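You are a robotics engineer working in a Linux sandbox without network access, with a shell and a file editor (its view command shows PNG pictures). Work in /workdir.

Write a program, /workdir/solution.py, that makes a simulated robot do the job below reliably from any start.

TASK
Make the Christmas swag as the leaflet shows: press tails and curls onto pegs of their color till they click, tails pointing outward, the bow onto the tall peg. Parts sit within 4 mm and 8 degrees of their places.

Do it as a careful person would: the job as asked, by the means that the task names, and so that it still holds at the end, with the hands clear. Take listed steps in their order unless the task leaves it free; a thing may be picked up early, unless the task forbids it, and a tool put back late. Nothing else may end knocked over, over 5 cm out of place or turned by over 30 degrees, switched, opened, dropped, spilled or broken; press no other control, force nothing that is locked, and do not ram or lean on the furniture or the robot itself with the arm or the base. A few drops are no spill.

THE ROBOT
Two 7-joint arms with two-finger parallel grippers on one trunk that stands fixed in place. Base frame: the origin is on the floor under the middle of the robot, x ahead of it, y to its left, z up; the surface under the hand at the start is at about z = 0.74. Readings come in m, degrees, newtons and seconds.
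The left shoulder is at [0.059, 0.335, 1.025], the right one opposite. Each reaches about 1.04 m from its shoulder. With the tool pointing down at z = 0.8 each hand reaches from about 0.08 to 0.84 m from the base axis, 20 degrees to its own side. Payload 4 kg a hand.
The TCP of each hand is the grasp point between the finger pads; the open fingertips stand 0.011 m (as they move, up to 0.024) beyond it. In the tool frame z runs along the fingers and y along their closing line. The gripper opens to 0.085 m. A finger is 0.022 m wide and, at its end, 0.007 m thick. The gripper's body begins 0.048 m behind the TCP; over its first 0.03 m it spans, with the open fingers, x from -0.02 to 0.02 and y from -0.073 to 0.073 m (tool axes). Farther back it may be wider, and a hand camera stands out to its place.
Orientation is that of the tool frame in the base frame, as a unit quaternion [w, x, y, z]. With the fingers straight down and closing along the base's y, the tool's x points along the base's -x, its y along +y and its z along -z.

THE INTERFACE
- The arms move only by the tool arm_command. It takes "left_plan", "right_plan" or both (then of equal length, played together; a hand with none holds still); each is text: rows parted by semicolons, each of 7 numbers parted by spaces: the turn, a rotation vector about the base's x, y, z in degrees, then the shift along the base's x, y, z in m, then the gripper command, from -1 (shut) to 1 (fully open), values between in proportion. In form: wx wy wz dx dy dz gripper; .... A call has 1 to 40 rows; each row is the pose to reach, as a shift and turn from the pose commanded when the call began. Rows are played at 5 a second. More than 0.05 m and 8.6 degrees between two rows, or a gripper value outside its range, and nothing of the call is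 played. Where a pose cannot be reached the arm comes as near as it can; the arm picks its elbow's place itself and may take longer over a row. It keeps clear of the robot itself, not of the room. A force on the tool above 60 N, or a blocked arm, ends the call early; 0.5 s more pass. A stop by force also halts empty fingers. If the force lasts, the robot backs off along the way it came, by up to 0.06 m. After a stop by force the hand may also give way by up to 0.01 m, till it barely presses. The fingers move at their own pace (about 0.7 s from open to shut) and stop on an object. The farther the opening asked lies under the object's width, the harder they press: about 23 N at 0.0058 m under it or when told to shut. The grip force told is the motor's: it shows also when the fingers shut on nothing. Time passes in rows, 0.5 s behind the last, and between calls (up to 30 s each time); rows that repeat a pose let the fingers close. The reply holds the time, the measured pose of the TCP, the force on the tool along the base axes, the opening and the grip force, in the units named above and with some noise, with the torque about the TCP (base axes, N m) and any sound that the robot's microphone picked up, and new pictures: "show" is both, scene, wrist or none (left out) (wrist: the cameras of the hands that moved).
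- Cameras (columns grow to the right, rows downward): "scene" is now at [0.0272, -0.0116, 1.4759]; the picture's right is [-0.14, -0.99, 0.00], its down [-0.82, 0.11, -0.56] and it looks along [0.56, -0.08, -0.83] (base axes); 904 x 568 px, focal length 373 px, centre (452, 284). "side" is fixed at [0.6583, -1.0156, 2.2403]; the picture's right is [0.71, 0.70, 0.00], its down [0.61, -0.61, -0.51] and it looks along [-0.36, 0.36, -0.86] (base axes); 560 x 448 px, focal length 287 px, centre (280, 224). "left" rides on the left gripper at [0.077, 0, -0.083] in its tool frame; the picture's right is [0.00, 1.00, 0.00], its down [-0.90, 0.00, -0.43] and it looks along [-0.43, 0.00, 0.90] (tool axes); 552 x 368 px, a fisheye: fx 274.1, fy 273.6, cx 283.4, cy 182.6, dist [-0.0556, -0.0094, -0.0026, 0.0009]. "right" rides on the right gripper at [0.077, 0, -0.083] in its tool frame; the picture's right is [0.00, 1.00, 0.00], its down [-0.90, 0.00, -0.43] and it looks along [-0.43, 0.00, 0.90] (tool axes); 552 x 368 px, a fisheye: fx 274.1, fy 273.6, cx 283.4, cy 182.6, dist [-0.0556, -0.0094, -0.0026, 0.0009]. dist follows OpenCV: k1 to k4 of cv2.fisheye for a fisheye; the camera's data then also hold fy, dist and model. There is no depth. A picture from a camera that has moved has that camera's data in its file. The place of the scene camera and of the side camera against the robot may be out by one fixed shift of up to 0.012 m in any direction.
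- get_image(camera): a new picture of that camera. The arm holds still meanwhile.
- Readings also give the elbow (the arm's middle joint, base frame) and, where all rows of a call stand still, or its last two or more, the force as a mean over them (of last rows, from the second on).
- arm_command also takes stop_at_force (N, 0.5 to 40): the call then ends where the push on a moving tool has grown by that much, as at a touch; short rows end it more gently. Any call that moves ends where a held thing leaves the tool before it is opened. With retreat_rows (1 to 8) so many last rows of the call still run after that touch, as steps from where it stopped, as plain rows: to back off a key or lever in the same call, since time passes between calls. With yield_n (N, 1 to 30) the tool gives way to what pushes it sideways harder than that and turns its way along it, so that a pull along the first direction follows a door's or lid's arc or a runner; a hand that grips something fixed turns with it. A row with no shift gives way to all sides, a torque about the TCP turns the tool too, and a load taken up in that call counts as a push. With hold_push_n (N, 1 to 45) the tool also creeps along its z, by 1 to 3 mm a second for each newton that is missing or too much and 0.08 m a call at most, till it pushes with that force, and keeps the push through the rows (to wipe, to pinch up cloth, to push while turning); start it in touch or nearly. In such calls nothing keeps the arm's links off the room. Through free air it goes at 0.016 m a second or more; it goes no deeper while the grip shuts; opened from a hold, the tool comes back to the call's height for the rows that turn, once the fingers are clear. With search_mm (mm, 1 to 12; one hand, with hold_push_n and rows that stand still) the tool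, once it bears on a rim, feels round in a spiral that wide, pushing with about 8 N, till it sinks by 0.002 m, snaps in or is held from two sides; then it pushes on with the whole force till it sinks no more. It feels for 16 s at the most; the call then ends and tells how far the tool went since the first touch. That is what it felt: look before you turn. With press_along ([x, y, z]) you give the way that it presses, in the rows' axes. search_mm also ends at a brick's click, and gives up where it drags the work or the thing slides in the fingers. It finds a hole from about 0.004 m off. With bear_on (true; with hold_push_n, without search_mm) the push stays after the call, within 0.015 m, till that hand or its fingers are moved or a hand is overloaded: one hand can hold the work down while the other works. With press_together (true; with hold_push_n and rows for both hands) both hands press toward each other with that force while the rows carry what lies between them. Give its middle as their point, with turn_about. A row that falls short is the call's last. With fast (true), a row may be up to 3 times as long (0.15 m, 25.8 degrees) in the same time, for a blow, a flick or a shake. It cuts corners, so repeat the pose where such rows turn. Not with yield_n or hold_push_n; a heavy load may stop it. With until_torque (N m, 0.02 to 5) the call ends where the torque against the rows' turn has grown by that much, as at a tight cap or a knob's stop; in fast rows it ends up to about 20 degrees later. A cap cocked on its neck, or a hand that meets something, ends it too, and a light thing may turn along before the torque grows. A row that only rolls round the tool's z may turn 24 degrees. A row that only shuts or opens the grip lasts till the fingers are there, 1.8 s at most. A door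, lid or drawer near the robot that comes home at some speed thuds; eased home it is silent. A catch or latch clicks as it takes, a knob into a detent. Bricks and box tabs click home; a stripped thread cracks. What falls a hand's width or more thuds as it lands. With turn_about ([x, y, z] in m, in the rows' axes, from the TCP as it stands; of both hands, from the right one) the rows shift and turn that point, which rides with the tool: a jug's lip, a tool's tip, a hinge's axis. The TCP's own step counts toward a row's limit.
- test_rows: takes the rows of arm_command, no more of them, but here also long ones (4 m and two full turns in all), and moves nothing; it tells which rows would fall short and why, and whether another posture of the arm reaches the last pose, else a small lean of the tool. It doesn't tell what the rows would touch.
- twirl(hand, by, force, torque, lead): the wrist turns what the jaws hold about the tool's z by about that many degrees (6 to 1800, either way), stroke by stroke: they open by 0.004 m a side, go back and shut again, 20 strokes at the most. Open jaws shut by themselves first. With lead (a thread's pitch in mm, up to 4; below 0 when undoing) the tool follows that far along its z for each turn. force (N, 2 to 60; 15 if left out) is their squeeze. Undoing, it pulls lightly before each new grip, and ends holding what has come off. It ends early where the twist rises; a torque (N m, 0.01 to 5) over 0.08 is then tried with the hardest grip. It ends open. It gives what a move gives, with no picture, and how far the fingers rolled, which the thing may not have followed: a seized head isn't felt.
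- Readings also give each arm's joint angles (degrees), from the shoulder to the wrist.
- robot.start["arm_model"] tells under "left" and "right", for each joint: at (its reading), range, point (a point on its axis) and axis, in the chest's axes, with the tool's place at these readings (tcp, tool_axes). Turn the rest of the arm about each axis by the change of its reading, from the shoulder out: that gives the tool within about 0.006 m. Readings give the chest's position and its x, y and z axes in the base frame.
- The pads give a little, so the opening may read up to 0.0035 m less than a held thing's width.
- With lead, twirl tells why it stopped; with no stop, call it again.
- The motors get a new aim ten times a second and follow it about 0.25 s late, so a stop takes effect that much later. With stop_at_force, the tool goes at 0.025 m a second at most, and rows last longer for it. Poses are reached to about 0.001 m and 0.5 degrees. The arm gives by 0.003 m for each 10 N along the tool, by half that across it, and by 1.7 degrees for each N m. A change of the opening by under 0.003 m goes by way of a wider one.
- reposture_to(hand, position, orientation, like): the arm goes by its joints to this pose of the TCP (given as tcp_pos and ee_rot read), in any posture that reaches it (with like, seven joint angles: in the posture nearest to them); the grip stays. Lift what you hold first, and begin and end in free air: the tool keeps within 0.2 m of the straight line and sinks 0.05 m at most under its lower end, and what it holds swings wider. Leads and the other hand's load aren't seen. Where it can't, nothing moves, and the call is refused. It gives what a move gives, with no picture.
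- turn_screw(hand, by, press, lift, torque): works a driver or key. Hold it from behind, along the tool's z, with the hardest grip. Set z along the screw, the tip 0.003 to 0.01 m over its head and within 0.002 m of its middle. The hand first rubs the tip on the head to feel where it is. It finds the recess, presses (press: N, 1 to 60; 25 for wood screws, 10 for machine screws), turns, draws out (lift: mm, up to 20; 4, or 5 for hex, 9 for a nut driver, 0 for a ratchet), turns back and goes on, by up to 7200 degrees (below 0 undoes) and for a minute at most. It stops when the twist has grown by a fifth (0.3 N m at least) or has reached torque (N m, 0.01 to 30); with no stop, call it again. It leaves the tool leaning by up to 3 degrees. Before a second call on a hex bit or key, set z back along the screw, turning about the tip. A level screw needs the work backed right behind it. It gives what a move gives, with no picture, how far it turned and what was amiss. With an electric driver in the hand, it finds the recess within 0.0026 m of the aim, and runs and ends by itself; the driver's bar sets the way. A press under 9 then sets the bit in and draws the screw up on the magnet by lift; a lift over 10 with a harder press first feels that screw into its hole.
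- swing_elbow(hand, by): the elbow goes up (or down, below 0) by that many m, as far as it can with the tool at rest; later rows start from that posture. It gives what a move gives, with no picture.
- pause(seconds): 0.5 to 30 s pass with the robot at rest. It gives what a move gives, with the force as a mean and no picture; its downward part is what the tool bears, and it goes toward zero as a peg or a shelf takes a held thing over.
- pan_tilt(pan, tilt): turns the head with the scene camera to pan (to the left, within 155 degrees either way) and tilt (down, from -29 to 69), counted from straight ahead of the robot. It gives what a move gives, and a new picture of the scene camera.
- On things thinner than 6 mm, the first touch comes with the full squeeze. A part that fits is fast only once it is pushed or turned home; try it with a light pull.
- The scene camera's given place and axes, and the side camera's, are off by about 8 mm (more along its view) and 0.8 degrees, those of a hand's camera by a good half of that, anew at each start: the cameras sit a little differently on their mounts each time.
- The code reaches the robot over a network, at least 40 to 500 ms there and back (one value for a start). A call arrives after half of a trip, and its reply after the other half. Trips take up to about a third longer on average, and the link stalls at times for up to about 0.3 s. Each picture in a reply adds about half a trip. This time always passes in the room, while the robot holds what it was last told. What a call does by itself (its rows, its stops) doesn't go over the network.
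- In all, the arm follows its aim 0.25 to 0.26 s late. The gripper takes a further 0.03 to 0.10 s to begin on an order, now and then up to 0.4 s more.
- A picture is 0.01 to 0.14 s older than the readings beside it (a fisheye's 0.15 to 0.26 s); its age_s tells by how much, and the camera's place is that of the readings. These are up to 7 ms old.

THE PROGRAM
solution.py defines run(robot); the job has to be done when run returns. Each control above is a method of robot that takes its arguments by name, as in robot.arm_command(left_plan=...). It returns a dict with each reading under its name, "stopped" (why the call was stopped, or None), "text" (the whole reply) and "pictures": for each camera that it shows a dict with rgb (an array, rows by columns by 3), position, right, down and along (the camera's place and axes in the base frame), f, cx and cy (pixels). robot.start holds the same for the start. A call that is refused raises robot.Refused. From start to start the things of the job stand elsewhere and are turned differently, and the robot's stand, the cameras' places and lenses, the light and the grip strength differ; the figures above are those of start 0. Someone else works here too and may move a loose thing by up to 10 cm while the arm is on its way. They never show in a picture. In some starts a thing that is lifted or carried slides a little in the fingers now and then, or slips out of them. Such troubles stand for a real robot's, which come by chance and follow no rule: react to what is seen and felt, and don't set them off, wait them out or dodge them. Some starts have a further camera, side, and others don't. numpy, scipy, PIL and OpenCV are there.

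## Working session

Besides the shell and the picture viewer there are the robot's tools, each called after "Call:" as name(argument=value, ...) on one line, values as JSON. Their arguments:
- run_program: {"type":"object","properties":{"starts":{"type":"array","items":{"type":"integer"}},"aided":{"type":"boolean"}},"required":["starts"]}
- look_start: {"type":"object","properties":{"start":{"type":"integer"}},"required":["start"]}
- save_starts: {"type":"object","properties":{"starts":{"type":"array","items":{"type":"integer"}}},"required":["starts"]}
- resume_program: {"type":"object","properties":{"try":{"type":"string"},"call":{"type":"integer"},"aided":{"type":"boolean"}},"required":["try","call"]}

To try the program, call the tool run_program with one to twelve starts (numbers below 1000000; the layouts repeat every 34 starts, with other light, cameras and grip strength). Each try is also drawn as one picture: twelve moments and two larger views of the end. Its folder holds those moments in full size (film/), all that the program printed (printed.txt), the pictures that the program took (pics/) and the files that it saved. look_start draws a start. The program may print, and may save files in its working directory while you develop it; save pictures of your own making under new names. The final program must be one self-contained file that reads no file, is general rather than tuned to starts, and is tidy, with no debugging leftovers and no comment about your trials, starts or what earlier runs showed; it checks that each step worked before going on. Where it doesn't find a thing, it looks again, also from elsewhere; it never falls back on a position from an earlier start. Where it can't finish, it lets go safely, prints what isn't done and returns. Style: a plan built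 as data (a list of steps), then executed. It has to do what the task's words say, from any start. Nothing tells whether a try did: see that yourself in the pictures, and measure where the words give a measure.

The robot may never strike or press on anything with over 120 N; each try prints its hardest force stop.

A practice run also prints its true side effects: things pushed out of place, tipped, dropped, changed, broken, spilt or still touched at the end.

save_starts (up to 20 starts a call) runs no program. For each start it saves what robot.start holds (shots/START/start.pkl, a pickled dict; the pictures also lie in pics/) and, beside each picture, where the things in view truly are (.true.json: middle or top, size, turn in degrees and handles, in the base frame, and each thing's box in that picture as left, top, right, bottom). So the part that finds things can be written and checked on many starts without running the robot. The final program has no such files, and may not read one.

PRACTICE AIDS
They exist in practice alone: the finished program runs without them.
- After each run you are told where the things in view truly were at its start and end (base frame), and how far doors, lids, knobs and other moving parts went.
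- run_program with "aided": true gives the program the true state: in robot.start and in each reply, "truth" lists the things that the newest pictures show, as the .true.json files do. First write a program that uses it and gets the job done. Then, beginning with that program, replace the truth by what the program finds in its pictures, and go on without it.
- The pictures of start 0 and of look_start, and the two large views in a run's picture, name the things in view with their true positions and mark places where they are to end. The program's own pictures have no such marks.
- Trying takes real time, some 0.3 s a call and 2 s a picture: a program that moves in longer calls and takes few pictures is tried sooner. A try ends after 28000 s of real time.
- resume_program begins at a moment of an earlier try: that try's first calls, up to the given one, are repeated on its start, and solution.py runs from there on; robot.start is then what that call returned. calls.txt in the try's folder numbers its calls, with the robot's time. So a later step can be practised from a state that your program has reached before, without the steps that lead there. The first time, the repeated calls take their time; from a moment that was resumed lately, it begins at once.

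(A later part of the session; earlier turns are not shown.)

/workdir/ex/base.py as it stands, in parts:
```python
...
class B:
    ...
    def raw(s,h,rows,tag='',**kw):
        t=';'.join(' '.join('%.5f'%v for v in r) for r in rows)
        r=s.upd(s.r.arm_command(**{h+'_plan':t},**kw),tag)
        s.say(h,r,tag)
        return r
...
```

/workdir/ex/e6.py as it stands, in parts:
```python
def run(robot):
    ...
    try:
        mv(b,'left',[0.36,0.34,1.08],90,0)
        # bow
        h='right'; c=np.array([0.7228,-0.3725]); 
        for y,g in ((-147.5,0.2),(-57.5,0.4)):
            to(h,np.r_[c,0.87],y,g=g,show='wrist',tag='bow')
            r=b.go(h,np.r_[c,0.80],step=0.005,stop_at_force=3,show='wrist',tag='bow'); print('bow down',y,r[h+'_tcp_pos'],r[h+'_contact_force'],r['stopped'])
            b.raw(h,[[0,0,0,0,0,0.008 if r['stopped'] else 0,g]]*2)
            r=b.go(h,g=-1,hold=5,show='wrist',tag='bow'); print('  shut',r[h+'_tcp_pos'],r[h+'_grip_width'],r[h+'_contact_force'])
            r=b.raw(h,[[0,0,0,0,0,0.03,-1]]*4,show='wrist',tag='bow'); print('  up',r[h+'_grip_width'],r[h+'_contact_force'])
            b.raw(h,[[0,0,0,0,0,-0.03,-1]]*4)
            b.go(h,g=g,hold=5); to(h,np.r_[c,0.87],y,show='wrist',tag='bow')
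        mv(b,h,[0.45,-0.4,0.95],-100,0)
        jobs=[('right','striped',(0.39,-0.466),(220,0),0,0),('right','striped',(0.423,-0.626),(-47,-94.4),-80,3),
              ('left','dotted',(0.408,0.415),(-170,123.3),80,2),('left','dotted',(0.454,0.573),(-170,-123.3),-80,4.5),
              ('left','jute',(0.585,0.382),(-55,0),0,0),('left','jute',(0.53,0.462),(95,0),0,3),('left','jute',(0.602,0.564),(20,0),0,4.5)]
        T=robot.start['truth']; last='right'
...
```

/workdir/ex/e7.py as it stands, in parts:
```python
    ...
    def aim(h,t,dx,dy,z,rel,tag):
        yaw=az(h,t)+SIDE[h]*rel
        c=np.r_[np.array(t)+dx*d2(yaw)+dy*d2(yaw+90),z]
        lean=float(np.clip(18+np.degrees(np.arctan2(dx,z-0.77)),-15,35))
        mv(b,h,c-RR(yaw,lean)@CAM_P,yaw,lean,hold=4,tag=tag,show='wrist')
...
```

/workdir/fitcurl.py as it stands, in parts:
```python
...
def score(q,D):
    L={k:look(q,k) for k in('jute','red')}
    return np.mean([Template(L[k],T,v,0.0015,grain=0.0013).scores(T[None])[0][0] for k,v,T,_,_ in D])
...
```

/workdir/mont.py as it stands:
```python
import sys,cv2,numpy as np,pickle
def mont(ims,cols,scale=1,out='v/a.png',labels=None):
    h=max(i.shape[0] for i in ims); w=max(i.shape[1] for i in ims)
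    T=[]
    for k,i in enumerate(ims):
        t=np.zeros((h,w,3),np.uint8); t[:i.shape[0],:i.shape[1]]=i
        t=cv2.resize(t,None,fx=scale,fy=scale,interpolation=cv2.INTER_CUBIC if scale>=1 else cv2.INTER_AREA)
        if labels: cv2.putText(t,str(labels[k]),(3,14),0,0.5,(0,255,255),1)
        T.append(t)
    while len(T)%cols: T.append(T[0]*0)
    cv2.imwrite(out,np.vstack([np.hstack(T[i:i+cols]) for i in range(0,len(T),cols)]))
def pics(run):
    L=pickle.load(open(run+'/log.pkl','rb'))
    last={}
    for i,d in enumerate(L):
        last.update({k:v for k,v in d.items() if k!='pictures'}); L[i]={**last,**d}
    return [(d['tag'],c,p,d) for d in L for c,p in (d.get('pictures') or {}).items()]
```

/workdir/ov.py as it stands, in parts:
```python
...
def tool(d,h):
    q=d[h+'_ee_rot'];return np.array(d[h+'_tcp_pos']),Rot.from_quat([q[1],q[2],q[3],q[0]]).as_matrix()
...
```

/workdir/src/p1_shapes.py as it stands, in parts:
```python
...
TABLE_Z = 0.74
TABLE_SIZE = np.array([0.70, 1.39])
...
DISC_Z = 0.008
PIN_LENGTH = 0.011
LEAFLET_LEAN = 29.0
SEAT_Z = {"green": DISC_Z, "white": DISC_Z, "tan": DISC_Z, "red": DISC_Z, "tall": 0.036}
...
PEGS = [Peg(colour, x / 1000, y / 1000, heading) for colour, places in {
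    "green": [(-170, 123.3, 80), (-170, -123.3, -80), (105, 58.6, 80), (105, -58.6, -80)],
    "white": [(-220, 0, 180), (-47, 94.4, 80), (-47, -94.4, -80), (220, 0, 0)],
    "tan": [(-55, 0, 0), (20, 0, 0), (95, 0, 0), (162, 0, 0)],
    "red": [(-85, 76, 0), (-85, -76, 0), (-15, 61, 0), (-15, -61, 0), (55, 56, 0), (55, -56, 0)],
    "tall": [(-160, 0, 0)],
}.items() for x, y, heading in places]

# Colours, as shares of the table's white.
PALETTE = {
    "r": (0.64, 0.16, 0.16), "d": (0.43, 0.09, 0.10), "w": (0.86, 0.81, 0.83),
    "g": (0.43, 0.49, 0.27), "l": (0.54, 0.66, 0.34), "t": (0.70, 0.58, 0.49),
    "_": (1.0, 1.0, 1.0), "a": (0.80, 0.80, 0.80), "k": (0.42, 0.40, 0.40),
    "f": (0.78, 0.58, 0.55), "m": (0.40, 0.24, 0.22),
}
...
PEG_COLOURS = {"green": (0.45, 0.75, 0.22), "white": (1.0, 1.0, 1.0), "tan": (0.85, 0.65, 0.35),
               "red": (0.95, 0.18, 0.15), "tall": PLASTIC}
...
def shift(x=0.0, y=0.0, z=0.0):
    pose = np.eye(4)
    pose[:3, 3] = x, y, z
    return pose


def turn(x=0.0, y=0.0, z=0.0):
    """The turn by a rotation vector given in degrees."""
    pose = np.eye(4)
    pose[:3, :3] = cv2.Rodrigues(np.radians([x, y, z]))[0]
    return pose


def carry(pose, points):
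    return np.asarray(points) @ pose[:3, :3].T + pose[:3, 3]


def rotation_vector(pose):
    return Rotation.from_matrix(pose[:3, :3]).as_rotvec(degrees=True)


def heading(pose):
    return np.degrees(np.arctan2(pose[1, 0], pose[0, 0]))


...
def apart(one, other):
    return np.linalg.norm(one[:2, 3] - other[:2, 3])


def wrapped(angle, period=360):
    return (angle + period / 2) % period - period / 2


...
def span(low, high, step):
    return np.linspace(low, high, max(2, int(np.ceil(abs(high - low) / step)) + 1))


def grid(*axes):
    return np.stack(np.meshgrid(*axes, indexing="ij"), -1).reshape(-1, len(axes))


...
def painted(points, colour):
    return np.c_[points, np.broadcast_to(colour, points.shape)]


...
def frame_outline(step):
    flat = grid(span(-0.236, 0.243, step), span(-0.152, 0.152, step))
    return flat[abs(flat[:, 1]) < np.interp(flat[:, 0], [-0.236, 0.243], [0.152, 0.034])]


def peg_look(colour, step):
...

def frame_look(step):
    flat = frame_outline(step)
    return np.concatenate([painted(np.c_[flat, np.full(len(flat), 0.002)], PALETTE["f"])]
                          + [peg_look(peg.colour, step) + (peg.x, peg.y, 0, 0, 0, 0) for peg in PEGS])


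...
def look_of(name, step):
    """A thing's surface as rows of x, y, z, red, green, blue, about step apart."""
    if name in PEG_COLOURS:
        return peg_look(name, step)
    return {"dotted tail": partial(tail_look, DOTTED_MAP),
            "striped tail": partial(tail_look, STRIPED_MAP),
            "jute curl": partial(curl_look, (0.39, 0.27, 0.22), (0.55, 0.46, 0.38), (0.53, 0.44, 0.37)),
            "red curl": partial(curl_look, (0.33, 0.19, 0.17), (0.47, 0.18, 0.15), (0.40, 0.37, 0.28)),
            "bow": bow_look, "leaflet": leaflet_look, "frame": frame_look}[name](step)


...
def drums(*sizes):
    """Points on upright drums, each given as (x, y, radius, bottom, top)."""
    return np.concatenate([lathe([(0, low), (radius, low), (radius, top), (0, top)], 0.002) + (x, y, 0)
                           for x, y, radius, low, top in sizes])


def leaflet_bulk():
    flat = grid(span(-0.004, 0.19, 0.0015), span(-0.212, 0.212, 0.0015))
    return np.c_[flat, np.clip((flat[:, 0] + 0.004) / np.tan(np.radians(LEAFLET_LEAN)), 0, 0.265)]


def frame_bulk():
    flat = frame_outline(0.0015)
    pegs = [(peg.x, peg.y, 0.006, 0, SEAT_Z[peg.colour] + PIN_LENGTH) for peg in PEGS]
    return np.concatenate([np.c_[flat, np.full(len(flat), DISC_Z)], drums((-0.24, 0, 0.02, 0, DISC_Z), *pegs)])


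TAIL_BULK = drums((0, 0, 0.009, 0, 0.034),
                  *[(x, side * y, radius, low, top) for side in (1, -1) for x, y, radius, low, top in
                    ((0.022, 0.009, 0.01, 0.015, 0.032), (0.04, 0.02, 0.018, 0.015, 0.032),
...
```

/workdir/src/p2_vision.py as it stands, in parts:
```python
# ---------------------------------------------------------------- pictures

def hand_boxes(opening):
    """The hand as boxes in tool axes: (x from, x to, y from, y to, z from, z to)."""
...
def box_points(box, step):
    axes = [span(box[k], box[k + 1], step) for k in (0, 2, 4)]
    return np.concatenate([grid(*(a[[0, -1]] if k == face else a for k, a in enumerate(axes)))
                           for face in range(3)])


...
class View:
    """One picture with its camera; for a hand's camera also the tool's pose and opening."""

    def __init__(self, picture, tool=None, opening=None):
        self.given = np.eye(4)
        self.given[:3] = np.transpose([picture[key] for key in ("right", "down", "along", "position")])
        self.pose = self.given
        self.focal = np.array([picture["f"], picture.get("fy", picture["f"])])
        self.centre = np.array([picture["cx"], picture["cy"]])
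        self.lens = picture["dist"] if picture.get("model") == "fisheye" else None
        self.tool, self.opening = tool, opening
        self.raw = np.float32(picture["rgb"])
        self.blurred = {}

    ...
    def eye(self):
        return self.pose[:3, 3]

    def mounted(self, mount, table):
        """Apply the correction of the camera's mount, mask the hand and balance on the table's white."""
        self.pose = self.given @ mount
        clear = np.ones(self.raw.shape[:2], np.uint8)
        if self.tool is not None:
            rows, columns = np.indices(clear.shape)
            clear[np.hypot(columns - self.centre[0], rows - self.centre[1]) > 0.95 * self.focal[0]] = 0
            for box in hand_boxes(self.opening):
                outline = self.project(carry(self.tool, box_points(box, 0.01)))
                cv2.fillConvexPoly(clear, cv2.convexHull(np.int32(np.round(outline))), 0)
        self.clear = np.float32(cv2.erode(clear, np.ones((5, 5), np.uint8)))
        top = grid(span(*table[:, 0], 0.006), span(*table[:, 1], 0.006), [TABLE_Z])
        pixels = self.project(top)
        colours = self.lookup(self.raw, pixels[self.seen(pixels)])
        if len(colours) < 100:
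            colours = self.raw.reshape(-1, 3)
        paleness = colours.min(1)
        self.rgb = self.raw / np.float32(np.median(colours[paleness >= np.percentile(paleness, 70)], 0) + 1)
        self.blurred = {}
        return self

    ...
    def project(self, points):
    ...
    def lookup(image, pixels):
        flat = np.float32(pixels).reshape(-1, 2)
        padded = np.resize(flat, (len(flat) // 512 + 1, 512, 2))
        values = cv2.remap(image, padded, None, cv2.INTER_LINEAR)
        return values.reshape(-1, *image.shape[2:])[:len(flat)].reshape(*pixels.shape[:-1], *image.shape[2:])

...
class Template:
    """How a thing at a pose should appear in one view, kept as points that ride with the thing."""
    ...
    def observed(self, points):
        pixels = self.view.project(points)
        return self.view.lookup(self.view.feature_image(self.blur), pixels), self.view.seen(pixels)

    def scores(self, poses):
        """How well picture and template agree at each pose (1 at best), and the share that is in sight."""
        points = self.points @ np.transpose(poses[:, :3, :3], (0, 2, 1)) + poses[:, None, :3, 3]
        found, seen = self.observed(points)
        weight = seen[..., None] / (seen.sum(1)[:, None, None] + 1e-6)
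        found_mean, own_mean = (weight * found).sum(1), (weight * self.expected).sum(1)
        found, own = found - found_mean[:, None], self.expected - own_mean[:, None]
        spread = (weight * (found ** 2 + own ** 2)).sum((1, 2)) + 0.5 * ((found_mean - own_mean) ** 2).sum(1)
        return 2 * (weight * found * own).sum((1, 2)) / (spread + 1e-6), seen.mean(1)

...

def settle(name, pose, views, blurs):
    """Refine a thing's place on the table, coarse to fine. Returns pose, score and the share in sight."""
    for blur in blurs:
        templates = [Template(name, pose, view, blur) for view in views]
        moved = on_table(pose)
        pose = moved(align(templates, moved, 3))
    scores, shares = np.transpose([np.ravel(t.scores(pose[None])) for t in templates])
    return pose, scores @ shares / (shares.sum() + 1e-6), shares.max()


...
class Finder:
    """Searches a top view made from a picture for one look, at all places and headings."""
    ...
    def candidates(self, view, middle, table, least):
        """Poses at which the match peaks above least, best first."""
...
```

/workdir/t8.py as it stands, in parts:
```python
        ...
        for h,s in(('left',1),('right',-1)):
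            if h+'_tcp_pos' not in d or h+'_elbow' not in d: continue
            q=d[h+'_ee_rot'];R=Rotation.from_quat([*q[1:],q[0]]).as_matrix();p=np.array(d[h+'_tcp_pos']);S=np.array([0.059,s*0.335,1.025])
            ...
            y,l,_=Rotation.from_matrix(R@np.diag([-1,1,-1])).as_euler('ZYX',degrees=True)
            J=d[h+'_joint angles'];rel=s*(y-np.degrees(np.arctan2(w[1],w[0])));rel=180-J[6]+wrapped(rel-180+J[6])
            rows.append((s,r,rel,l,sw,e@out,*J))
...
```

```bash
cd /workdir; cat > src/p3_arms.py <<'E'
# ---------------------------------------------------------------- the arms

DOWN = turn(y=180)
UPPER_ARM, FOREARM, WRIST, LINK_RADIUS = 0.421, 0.314, 0.31, 0.06
WIDEST = 0.085
EASY_JOINTS = [10, 20, 0, 85, 0, 80, 80]


class Setback(Exception):
    """Something did not go as planned; the text says what."""


def poses_of(stances):
    """A stance is x, y, z, yaw, lean and roll. At zero angles the fingers point down."""
    stances = np.atleast_2d(stances)
    poses = np.tile(np.eye(4), (len(stances), 1, 1))
    poses[:, :3, :3] = Rotation.from_euler("ZYX", stances[:, 3:], degrees=True).as_matrix()
    poses[:, :3, 3] = stances[:, :3]
    return poses @ DOWN


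def stances_of(poses):
    poses = np.reshape(poses, (-1, 4, 4))
    return np.c_[poses[:, :3, 3], Rotation.from_matrix((poses @ DOWN)[:, :3, :3]).as_euler("ZYX", degrees=True)]


def line_through(stances, stride=0.04, swing=7.0):
    """Evenly spaced stances from the first one, which is left out, through all the others."""
    pieces = []
    for start, end in zip(stances, stances[1:]):
        count = max(np.linalg.norm((end - start)[:3]) / stride, np.linalg.norm((end - start)[3:]) / swing, 1)
        pieces.append(np.linspace(start, end, int(np.ceil(count)) + 1)[1:])
    return np.concatenate(pieces)


class Arm:
    """One arm: where it is, what it can reach and how it is moved."""

    def __init__(self, robot, name):
        self.robot, self.name = robot, name
        self.side = 1 if name == "left" else -1
        self.shoulder = np.add(robot.start["chest position"], robot.start["arm_model"][name]["point"][1])
        self.read(robot.start)
        self.camera = np.linalg.inv(self.tool) @ View(robot.start["pictures"][name]).given
        self.mount = np.eye(4)
        self.asked, self.heard, self.hold = self.opening, "", None

    def read(self, reply, yaw=None):
        """Take in a reply. The hand's yaw is counted nearest to yaw, else as the last joint suggests."""
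        w, x, y, z = reply[self.name + "_ee_rot"]
        self.tool = shift(*reply[self.name + "_tcp_pos"])
        self.tool[:3, :3] = Rotation.from_quat([x, y, z, w]).as_matrix()
        self.opening, self.joints = reply[self.name + "_grip_width"], reply[self.name + "_joint angles"]
        self.elbow = np.array(reply[self.name + "_elbow"])
        self.aim, self.stance = self.tool, stances_of(self.tool)[0]
        if yaw is None:
            yaw = self.stance[3] + self.side * (180 - self.joints[6] - self.twists(self.stance)[0])
        self.stance[3] = yaw + wrapped(self.stance[3] - yaw)

    # What the arm can do.

    def wrists(self, stances):
        poses = poses_of(stances)
        return poses[:, :3, 3] - WRIST * poses[:, :3, 2] - self.shoulder

    def twists(self, stances):
        """How far the hand is turned against the arm; 180 degrees is the middle of its range."""
        wrists = self.wrists(stances)
        return self.side * (np.atleast_2d(stances)[:, 3] - np.degrees(np.arctan2(wrists[:, 1], wrists[:, 0])))

    def in_range(self, stances):
        """The same stances with their yaw counted within the wrist's range."""
        stances = np.array(stances, float, ndmin=2)
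        stances[:, 3] += self.side * 360 * np.ceil((5 - self.twists(stances)) / 360)
        return stances

    def elbows(self, stances, swivel):
        """The elbow from the shoulder, when it is swung outward from its highest place by swivel degrees."""
        wrists = self.wrists(stances)
        reach = np.linalg.norm(wrists, axis=1, keepdims=True)
        along = wrists / reach
        outward = unit(self.side * np.cross([0, 0, 1], along))
        near = (UPPER_ARM ** 2 - FOREARM ** 2 + reach ** 2) / (2 * reach)
        swivel = np.radians(swivel).reshape(-1, 1)
        across = self.side * np.cross(along, outward) * np.cos(swivel) + outward * np.sin(swivel)
        return along * near + across * np.sqrt(np.maximum(UPPER_ARM ** 2 - near ** 2, 0))

    def widest_elbows(self, stances):
        """The arm swings its elbow outward as the hand twists toward the low end of its range."""
        return self.shoulder + self.elbows(stances, np.interp(self.twists(stances), [20, 240], [50, 5]))

    def strain(self, stances, wall):
        """A cost for each stance, infinite where the arm cannot take it or its elbow might meet the wall."""
        wrists, twists, lean = self.wrists(stances), self.twists(stances), np.atleast_2d(stances)[:, 4]
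        reach = np.linalg.norm(wrists, axis=1)
        bend = angle_between(wrists - self.elbows(stances, 0), poses_of(stances)[:, :3, 2])
        cost = (np.interp(twists, [0, 40, 100, 260, 320, 365], [6, 1, 0, 0, 0.5, 5])
                + np.interp(reach, [0.25, 0.29, 0.7, 0.727], [1.5, 0, 0, 1])
                + np.interp(lean, [-60, -20, 0, 20, 60], [8, 1.2, 0, 0.6, 4]))
        possible = ((reach > 0.252) & (reach < 0.727) & (bend < 110) & (abs(twists - 183) < 186) & (abs(lean) < 66)
                    & (self.widest_elbows(stances)[:, 1] < wall - LINK_RADIUS - 0.015))
        return np.where(possible, cost, np.inf)

    # Moving it.

    def play(self, stances, **options):
        """Play stances as the rows of one call. True if they ran to their end, False at a touch."""
        poses = poses_of(stances)
        rows = [[*rotation_vector(pose @ self.aim.T), *(pose - self.aim)[:3, 3], 2 * self.asked / WIDEST - 1]
                for pose in poses - shift() * [0, 0, 0, 0]]
        plan = "; ".join(" ".join(f"{value:.5f}" for value in row) for row in rows)
        self.reply = self.robot.arm_command(**{self.name + "_plan": plan}, **options)
        self.read(self.reply, (stances[0][3] + stances[-1][3]) / 2)
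        self.heard += str(self.reply.get("heard", ""))
        stopped = self.reply["stopped"]
        if self.hold and ("left the tool" in str(stopped) or self.opening < 0.5 * self.hold.width):
            lost, self.hold = self.hold, None
            raise Setback(f"the {lost.name} slipped out of the fingers")
        if stopped and "as much as was asked" not in stopped:
            raise Setback(stopped)
        if not stopped and "out of reach" in self.reply["text"]:
            self.aim = poses[-1]
            raise Setback(f"the {self.name} arm fell short")
        return not stopped

    def follow(self, stances):
        for first in range(0, len(stances), 20):
            self.play(stances[first:first + 20])

    def straight(self, pose, stride=0.02, touch=None):
        """Go straight to a pose near by; with touch, only until the push has grown by that many N."""
        goal = stances_of(pose)[0]
        goal[3] = self.stance[3] + wrapped(goal[3] - self.stance[3])
        stances = line_through([self.stance, goal], stride)
        if touch is None:
            return self.follow(stances)
        return all(self.play(stances[first:first + 36], stop_at_force=touch) for first in range(0, len(stances), 36))

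    def fingers(self, opening):
        self.asked = min(opening, WIDEST)
        self.play([self.stance] * 4)

    def picture(self):
        self.play([self.stance] * 2, show="wrist")
        view = View(self.reply["pictures"][self.name])
        view.tool = view.given @ np.linalg.inv(self.camera)
        view.hidden = [box_points(box, 0.01) for box in hand_boxes(self.opening)]
        return view

    def raise_elbow(self):
        """Bring the elbow back up if it has drifted farther out than the plans allow for."""
        if self.side * (self.elbow - self.widest_elbows(self.stance)[0])[1] > 0.01:
            self.read(self.robot.swing_elbow(hand=self.name, by=0.1), self.stance[3])

    def unwind(self):
        """Go to an easy posture, high over the front of the table."""
        self.straight(shift(z=max(0.0, 1.06 - self.stance[2])) @ self.tool, 0.04)
        pose = poses_of([0.43, self.side * 0.28, 1.08, self.side * 90, 0, 0])[0]
        x, y, z, w = Rotation.from_matrix(pose[:3, :3]).as_quat().tolist()
        self.read(self.robot.reposture_to(hand=self.name, position=pose[:3, 3].tolist(),
                                          orientation=[w, x, y, z], like=EASY_JOINTS))
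E
python3 - <<'E'
import re
p='/workdir/src/p3_arms.py';s=open(p).read()
s=s.replace("""        rows = [[*rotation_vector(pose @ self.aim.T), *(pose - self.aim)[:3, 3], 2 * self.asked / WIDEST - 1]
                for pose in poses - shift() * [0, 0, 0, 0]]
""","""        turns = Rotation.from_matrix(poses[:, :3, :3] @ self.aim[:3, :3].T).as_rotvec(degrees=True)
        rows = np.c_[turns, poses[:, :3, 3] - self.aim[:3, 3], np.full(len(poses), 2 * self.asked / WIDEST - 1)]
""")
open(p,'w').write(s)
p='/workdir/src/p1_shapes.py';s=open(p).read()
s=s.replace('''def rotation_vector(pose):
    return Rotation.from_matrix(pose[:3, :3]).as_rotvec(degrees=True)
''','''def carry_each(poses, points):
    return points @ np.transpose(poses[:, :3, :3], (0, 2, 1)) + poses[:, None, :3, 3]


def unit(vectors):
    return vectors / (np.linalg.norm(vectors, axis=-1, keepdims=True) + 1e-12)


def angle_between(one, other):
    return np.degrees(np.arccos(np.clip((unit(one) * unit(other)).sum(-1), -1, 1)))
''')
s=s.replace('''}.items() for x, y, heading in places]
''','''}.items() for x, y, heading in places]
PART_FOR = {"green": "dotted tail", "white": "striped tail", "tan": "jute curl", "red": "red curl", "tall": "bow"}
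''')
s=s.replace('''def frame_look(step):
    flat = frame_outline(step)
    return np.concatenate([painted(np.c_[flat, np.full(len(flat), 0.002)], PALETTE["f"])]
                          + [peg_look(peg.colour, step) + (peg.x, peg.y, 0, 0, 0, 0) for peg in PEGS])
''','''def seat_of(peg):
    """The pose, in the frame's axes, of a part that sits on this peg."""
    return shift(peg.x, peg.y, SEAT_Z[peg.colour]) @ turn(z=peg.heading)


def frame_look(filled, step):
    flat = frame_outline(step)
    pieces = [painted(np.c_[flat, np.full(len(flat), 0.002)], PALETTE["f"])]
    pieces += [peg_look(peg.colour, step) + (peg.x, peg.y, 0, 0, 0, 0) for peg in PEGS]
    for peg in filled:
        look = look_of(PART_FOR[peg.colour], step)
        pieces.append(np.c_[carry(seat_of(peg), look[:, :3]), look[:, 3:]])
    return np.concatenate(pieces)
''')
s=s.replace('''    """A thing's surface as rows of x, y, z, red, green, blue, about step apart."""
    if name in PEG_COLOURS:''','''    """A thing's surface as rows of x, y, z, red, green, blue, about step apart.

    The frame goes by the tuple of its pegs that already bear a part.
    """
    if isinstance(name, tuple):
        return frame_look(name, step)
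    if name in PEG_COLOURS:''')
s=s.replace('''"leaflet": leaflet_look, "frame": frame_look}''','''"leaflet": leaflet_look}''')
s=s[:s.index('def leaflet_bulk')]+'''def leaflet_bulk():
    flat = grid(span(-0.004, 0.19, 0.0014), span(-0.212, 0.212, 0.0014))
    return np.c_[flat, np.clip((flat[:, 0] + 0.004) / np.tan(np.radians(LEAFLET_LEAN)), 0, 0.265)]


def frame_bulk():
    flat = frame_outline(0.0014)
    return np.concatenate([np.c_[flat, np.full(len(flat), DISC_Z)], drums((-0.24, 0, 0.02, 0, DISC_Z))])


LEAFLET_BULK, FRAME_BULK = leaflet_bulk(), frame_bulk()
PIN_BULK = drums((0, 0, 0.006, 0, PIN_LENGTH))
'''+s[s.index('TAIL_BULK = '):]
s=s.replace("(0, top)], 0.002) + (x, y, 0)","(0, top)], 0.0014) + (x, y, 0)")
open(p,'w').write(s)

p='/workdir/src/p2_vision.py';s=open(p).read()
s=s.replace('''    """One picture with its camera; for a hand's camera also the tool's pose and opening."""

    def __init__(self, picture, tool=None, opening=None):''','''    """One picture with its camera. A hand's view also has the tool's pose and, in tool axes, what hides the table."""

    def __init__(self, picture):''')
s=s.replace("self.tool, self.opening = tool, opening","self.tool, self.hidden = None, []")
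s=s.replace('''            for box in hand_boxes(self.opening):
                outline = self.project(carry(self.tool, box_points(box, 0.01)))
''','''            for points in self.hidden:
                outline = self.project(carry(self.tool, points))
''')
s=s.replace('''        points = self.points @ np.transpose(poses[:, :3, :3], (0, 2, 1)) + poses[:, None, :3, 3]
        found, seen = self.observed(points)
''','''        found, seen = self.observed(carry_each(poses, self.points))
''')
open(p,'w').write(s)
E
cat > t3.py <<'E'
import time,pickle,sys,os
for f in('head','p0_maps','p1_shapes','p2_vision','p3_arms','p4_world','p5_job'):
    if os.path.exists(f'src/{f}.py'): exec(compile(open(f'src/{f}.py').read(),f'src/{f}.py','exec'))
from mont import *
np.set_printoptions(suppress=True,precision=4,linewidth=160)
C=pickle.load(open('cal8.pkl','rb'));Q=pickle.load(open('cal10.pkl','rb'));C[1,'left'],C[1,'right']=Q['left'],Q['right']
TAB=np.array([[0.18,-0.71],[0.88,0.68]])
def mk(p,s=1,tab=None):
    h=p[1];d=p[3];q=d[h+'_ee_rot'];T=shift(*d[h+'_tcp_pos']);T[:3,:3]=Rotation.from_quat([*q[1:],q[0]]).as_matrix()
    m=C[s,h];v=View(p[2]);v.tool=T;v.hidden=[box_points(b,0.01) for b in hand_boxes(d[h+'_grip_width'])]
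    return v.mounted(shift(*m[:3])@turn(*np.degrees(m[3:6])),TAB if tab is None else tab)
NAMES={'dotted':'dotted tail','striped':'striped tail','jute':'jute curl','red':'red curl','bow':'bow'}
def truepose(t):
    T=shift(*t['centre'][:2],t['foot_top_z'][0])@turn(z=t['yaw'])
    return T@shift(-0.0425) if 'tails' in t['name'] else T@shift(0.013,0,0.001) if 'frame' in t['name'] else T
def show(v,items,box=None):
    im=np.clip(v.rgb*200,0,255).astype(np.uint8);syn=np.full_like(im,200)
    for look,T in items:
        P=carry(T,look[:,:3]);o=np.argsort(-np.linalg.norm(P-v.eye,axis=1));uv=np.round(v.project(P[o])).astype(int)
        ok=(uv>=0).all(1)&(uv<im.shape[1::-1]).all(1);syn[uv[ok,1],uv[ok,0]]=np.clip(look[o][ok,3:]*200,0,255)
    e=cv2.morphologyEx(v.clear,cv2.MORPH_GRADIENT,np.ones((2,2)))>0;im[e]=(0,255,255)
    return im[...,::-1],syn[...,::-1]
E
cat >> src/p2_vision.py <<'E'


def find_table(views, fronts, rights):
    """The table's corners, from the steps in brightness at its front and right edges."""
    def best_edge(places, along, axes):
        points = grid(places, along, [TABLE_Z])[:, axes].reshape(len(places), len(along), 3)
        inward = np.array([0.006, 0, 0])[axes]
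        steps = 0
        for view in views:
            light = np.log(view.raw.mean(-1) + 10)
            inner, outer = view.project(points + inward), view.project(points - inward)
            step = np.clip(view.lookup(light, inner) - view.lookup(light, outer), 0, 0.7)
            steps = steps + (step * (view.seen(inner) & view.seen(outer))).sum(1)
        return places[ndimage.gaussian_filter1d(steps, 3).argmax()]

    front = best_edge(span(*fronts, 0.002), span(rights[0], rights[1] + 1, 0.004), [0, 1, 2])
    right = best_edge(span(*rights, 0.002), span(front, front + TABLE_SIZE[0], 0.004), [1, 0, 2])
    return np.array([front, right]) + [[0, 0], TABLE_SIZE]


def find_leaflet(view, table):
    """The leaflet stands at the back of the table and faces the robot. Returns its pose and score."""
    x, y = table[1, 0] - 0.2, table[:, 1].mean()
    template = Template("leaflet", shift(x, y, TABLE_Z), view, 0.012, margin=0.0)
    poses = np.array([shift(x + dx, y + dy, TABLE_Z) @ turn(z=angle) for dx, dy, angle in
                      grid(span(-0.06, 0.06, 0.015), span(-0.24, 0.24, 0.015), span(-12, 12, 6))])
    best = np.concatenate([template.scores(some)[0] for some in np.array_split(poses, 10)]).argmax()
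    return settle("leaflet", poses[best], [view], (0.008, 0.004), margin=0.0)[:2]


def find_frame(view, filled, table):
    """The pose and score of the frame, with the parts that it bears."""
    finder = Finder(filled, np.eye(4), cell=0.008, size=144, headings=range(0, 360, 6))
    poses = finder.candidates(view, table.mean(0), table, 0.1)[:2]
    fits = [settle(filled, pose @ turn(z=flip), [view], (0.008, 0.004))[:2] for pose in poses for flip in (0, 180)]
    return max(fits, key=lambda fit: fit[1], default=(None, 0))
E
python3 - <<'E'
p='/workdir/src/p2_vision.py';s=open(p).read()
s=s.replace("def settle(name, pose, views, blurs):","def settle(name, pose, views, blurs, margin=None):").replace("[Template(name, pose, view, blur) for view in views]","[Template(name, pose, view, blur, margin) for view in views]")
open(p,'w').write(s)
E
cat > t9.py <<'E'
from t3 import *
import json
ims=[]
data=[(s,[p for p in pics('runs/'+r) if p[1]=='scene'][0][2]) for s,r in ((1,'010_start1'),(5,'008_start5'),(13,'008_start13'),(21,'008_start21'))]
data+=[(s,pickle.load(open(f'shots/{s}/start.pkl','rb'))['pictures']['scene']) for s in range(34)]
out={}
for s,p in data:
    t0=time.time()
    v=View(p).mounted(np.eye(4),np.array([[0.3,-0.5],[0.8,0.5]]))
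    tab=find_table([v],(0.05,0.45),(-1.0,-0.4));v.mounted(np.eye(4),tab)
    L,ls=find_leaflet(v,tab);F,fs=find_frame(v,(),tab)
    T=json.load(open(f'shots/{s}/pics/000_scene.true.json'));T=T if isinstance(T,list) else T['things']
    e=np.linalg.inv(truepose([t for t in T if 'frame' in t['name']][0]))@F
    print(s,tab[0].round(3),'leaf',(L[:2,3]-[tab[1,0],tab[:,1].mean()]).round(3),round(heading(L)),round(ls,2),'frame',(F[:2,3]-tab.mean(0)).round(2),(e[:2,3]*1000).round(),round(heading(e),1),round(fs,2),round(time.time()-t0,1))
    out.setdefault(s,(tab,L,F))
pickle.dump(out,open('scenes.pkl','wb'))
E
python3 t9.py
```

```text
1 [ 0.194 -0.728] leaf [-0.189  0.086] 3 0.82 frame [-0.05  0.06] [11. 15.] -0.4 0.74 4.1
5 [ 0.174 -0.758] leaf [-0.205  0.034] 0 0.81 frame [-0.12 -0.04] [3. 9.] 0.8 0.73 5.2
13 [ 0.178 -0.782] leaf [-0.252  0.011] 3 0.84 frame [-0.12  0.03] [18. -5.] -0.3 0.73 4.4
21 [ 0.278 -0.606] leaf [-0.231  0.033] -8 0.81 frame [-0.1   0.04] [4. 0.] -0.8 0.76 3.7
0 [ 0.242 -0.746] leaf [-0.189  0.042] -1 0.65 frame [-0.06 -0.03] [-6. 15.] -0.1 0.76 3.6
1 [ 0.194 -0.73 ] leaf [-0.189  0.088] 3 0.62 frame [-0.05  0.06] [11. 16.] -0.4 0.75 3.7
2 [ 0.17  -0.612] leaf [-0.213  0.063] -2 0.29 frame [-0.1  -0.02] [-1.  7.] -1.0 0.75 3.8
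3 [ 0.272 -0.61 ] leaf [-0.283  0.101] -5 0.29 frame [-0.15 -0.01] [-3. -7.] 0.4 0.76 3.7
4 [ 0.258 -0.628] leaf [-0.252  0.076] -3 0.61 frame [-0.09 -0.01] [-17. -24.] 0.2 0.77 4.0
5 [ 0.174 -0.756] leaf [-0.206  0.032] 0 0.3 frame [-0.12 -0.04] [3. 8.] 0.8 0.76 4.6
6 [ 0.23 -0.73] leaf [-0.214  0.068] 6 0.83 frame [-0.14  0.04] [8. 0.] 0.1 0.76 5.3
7 [ 0.276 -0.622] leaf [-0.236  0.089] 2 0.68 frame [-0.14  0.02] [10. -4.] -0.4 0.75 4.7
8 [ 0.222 -0.708] leaf [-0.209  0.047] 1 0.83 frame [-0.11  0.04] [-4. -8.] -0.7 0.74 4.7
9 [ 0.212 -0.69 ] leaf [-0.194  0.042] -1 0.36 frame [-0.05  0.01] [ -8. -19.] -0.7 0.76 5.3
10 [ 0.286 -0.604] leaf [-0.202  0.153] -2 0.32 frame [-0.18  0.02] [0. 5.] 0.1 0.73 5.0
11 [ 0.23  -0.782] leaf [-0.21   0.081] -7 0.36 frame [-0.13 -0.01] [11.  4.] -0.8 0.73 5.5
12 [ 0.232 -0.59 ] leaf [-0.174  0.234] -2 0.23 frame [-0.15  0.06] [-11.  -9.] -0.9 0.69 4.7
13 [ 0.178 -0.782] leaf [-0.252  0.013] 4 0.22 frame [-0.12  0.03] [19. -5.] -0.4 0.77 5.0
14 [ 0.23 -0.6 ] leaf [-0.224  0.002] -16 0.28 frame [-0.15 -0.01] [7. 1.] 0.2 0.7 5.7
15 [ 0.284 -0.546] leaf [-0.191  0.041] -1 0.77 frame [-0.13 -0.08] [-3.  4.] -0.9 0.75 5.0
16 [ 0.194 -0.626] leaf [-0.239  0.053] 6 0.47 frame [-0.17  0.09] [ -6. -10.] 1.1 0.77 5.3
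17 [ 0.194 -0.738] leaf [-0.236  0.073] -1 0.29 frame [-0.08  0.01] [-16.  14.] 0.3 0.74 5.6
18 [ 0.22  -0.734] leaf [-0.241  0.126] -7 0.37 frame [-0.11 -0.01] [-16. -11.] 0.4 0.74 5.3
19 [ 0.272 -0.69 ] leaf [-0.231  0.078] 7 0.84 frame [-0.13 -0.01] [-11.  -8.] 0.3 0.76 5.5
20 [ 0.218 -0.71 ] leaf [-0.181  0.17 ] -8 0.23 frame [-0.1  0. ] [  1. -13.] 0.1 0.78 5.9
21 [ 0.278 -0.606] leaf [-0.232  0.034] -8 0.62 frame [-0.1   0.04] [ 4. -1.] -0.8 0.76 5.2
22 [ 0.216 -0.606] leaf [-0.264  0.119] -10 0.84 frame [-0.15  0.02] [-3. 14.] -0.4 0.74 5.4
23 [ 0.172 -0.602] leaf [-0.192 -0.011] 1 0.45 frame [-0.12  0.06] [-5. -9.] -0.3 0.75 5.3
24 [ 0.272 -0.644] leaf [-0.254  0.031] -3 0.36 frame [-0.14 -0.04] [-0. -8.] -1.0 0.75 4.3
25 [ 0.232 -0.76 ] leaf [-0.224  0.045] -6 0.45 frame [-0.08 -0.  ] [1. 4.] -0.0 0.79 4.2
26 [ 0.222 -0.544] leaf [-0.194  0.066] -4 0.73 frame [-0.08 -0.  ] [-4. -7.] -1.0 0.77 4.4
27 [ 0.224 -0.656] leaf [-0.197  0.069] -1 0.78 frame [-0.09  0.02] [-2. -6.] -0.1 0.75 4.4
28 [ 0.24  -0.702] leaf [-0.224  0.039] 5 0.52 frame [-0.11  0.  ] [ 3. 10.] -1.3 0.74 4.8
29 [ 0.232 -0.768] leaf [-0.213  0.054] -5 0.48 frame [-0.06 -0.01] [7. 3.] -1.3 0.72 5.0
30 [ 0.174 -0.63 ] leaf [-0.227 -0.041] 3 0.33 frame [-0.09 -0.05] [ -0. -12.] -0.8 0.74 4.9
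31 [ 0.226 -0.702] leaf [-0.221 -0.005] 10 0.63 frame [-0.16  0.01] [ 0. -5.] 0.5 0.76 4.6
32 [ 0.27  -0.696] leaf [-0.241  0.062] -8 0.65 frame [-0.15  0.03] [  1. -12.] 0.0 0.76 5.3
33 [ 0.282 -0.64 ] leaf [-0.21   0.087] 0 0.36 frame [-0.2 -0. ] [11. -0.] -0.4 0.71 4.8
```

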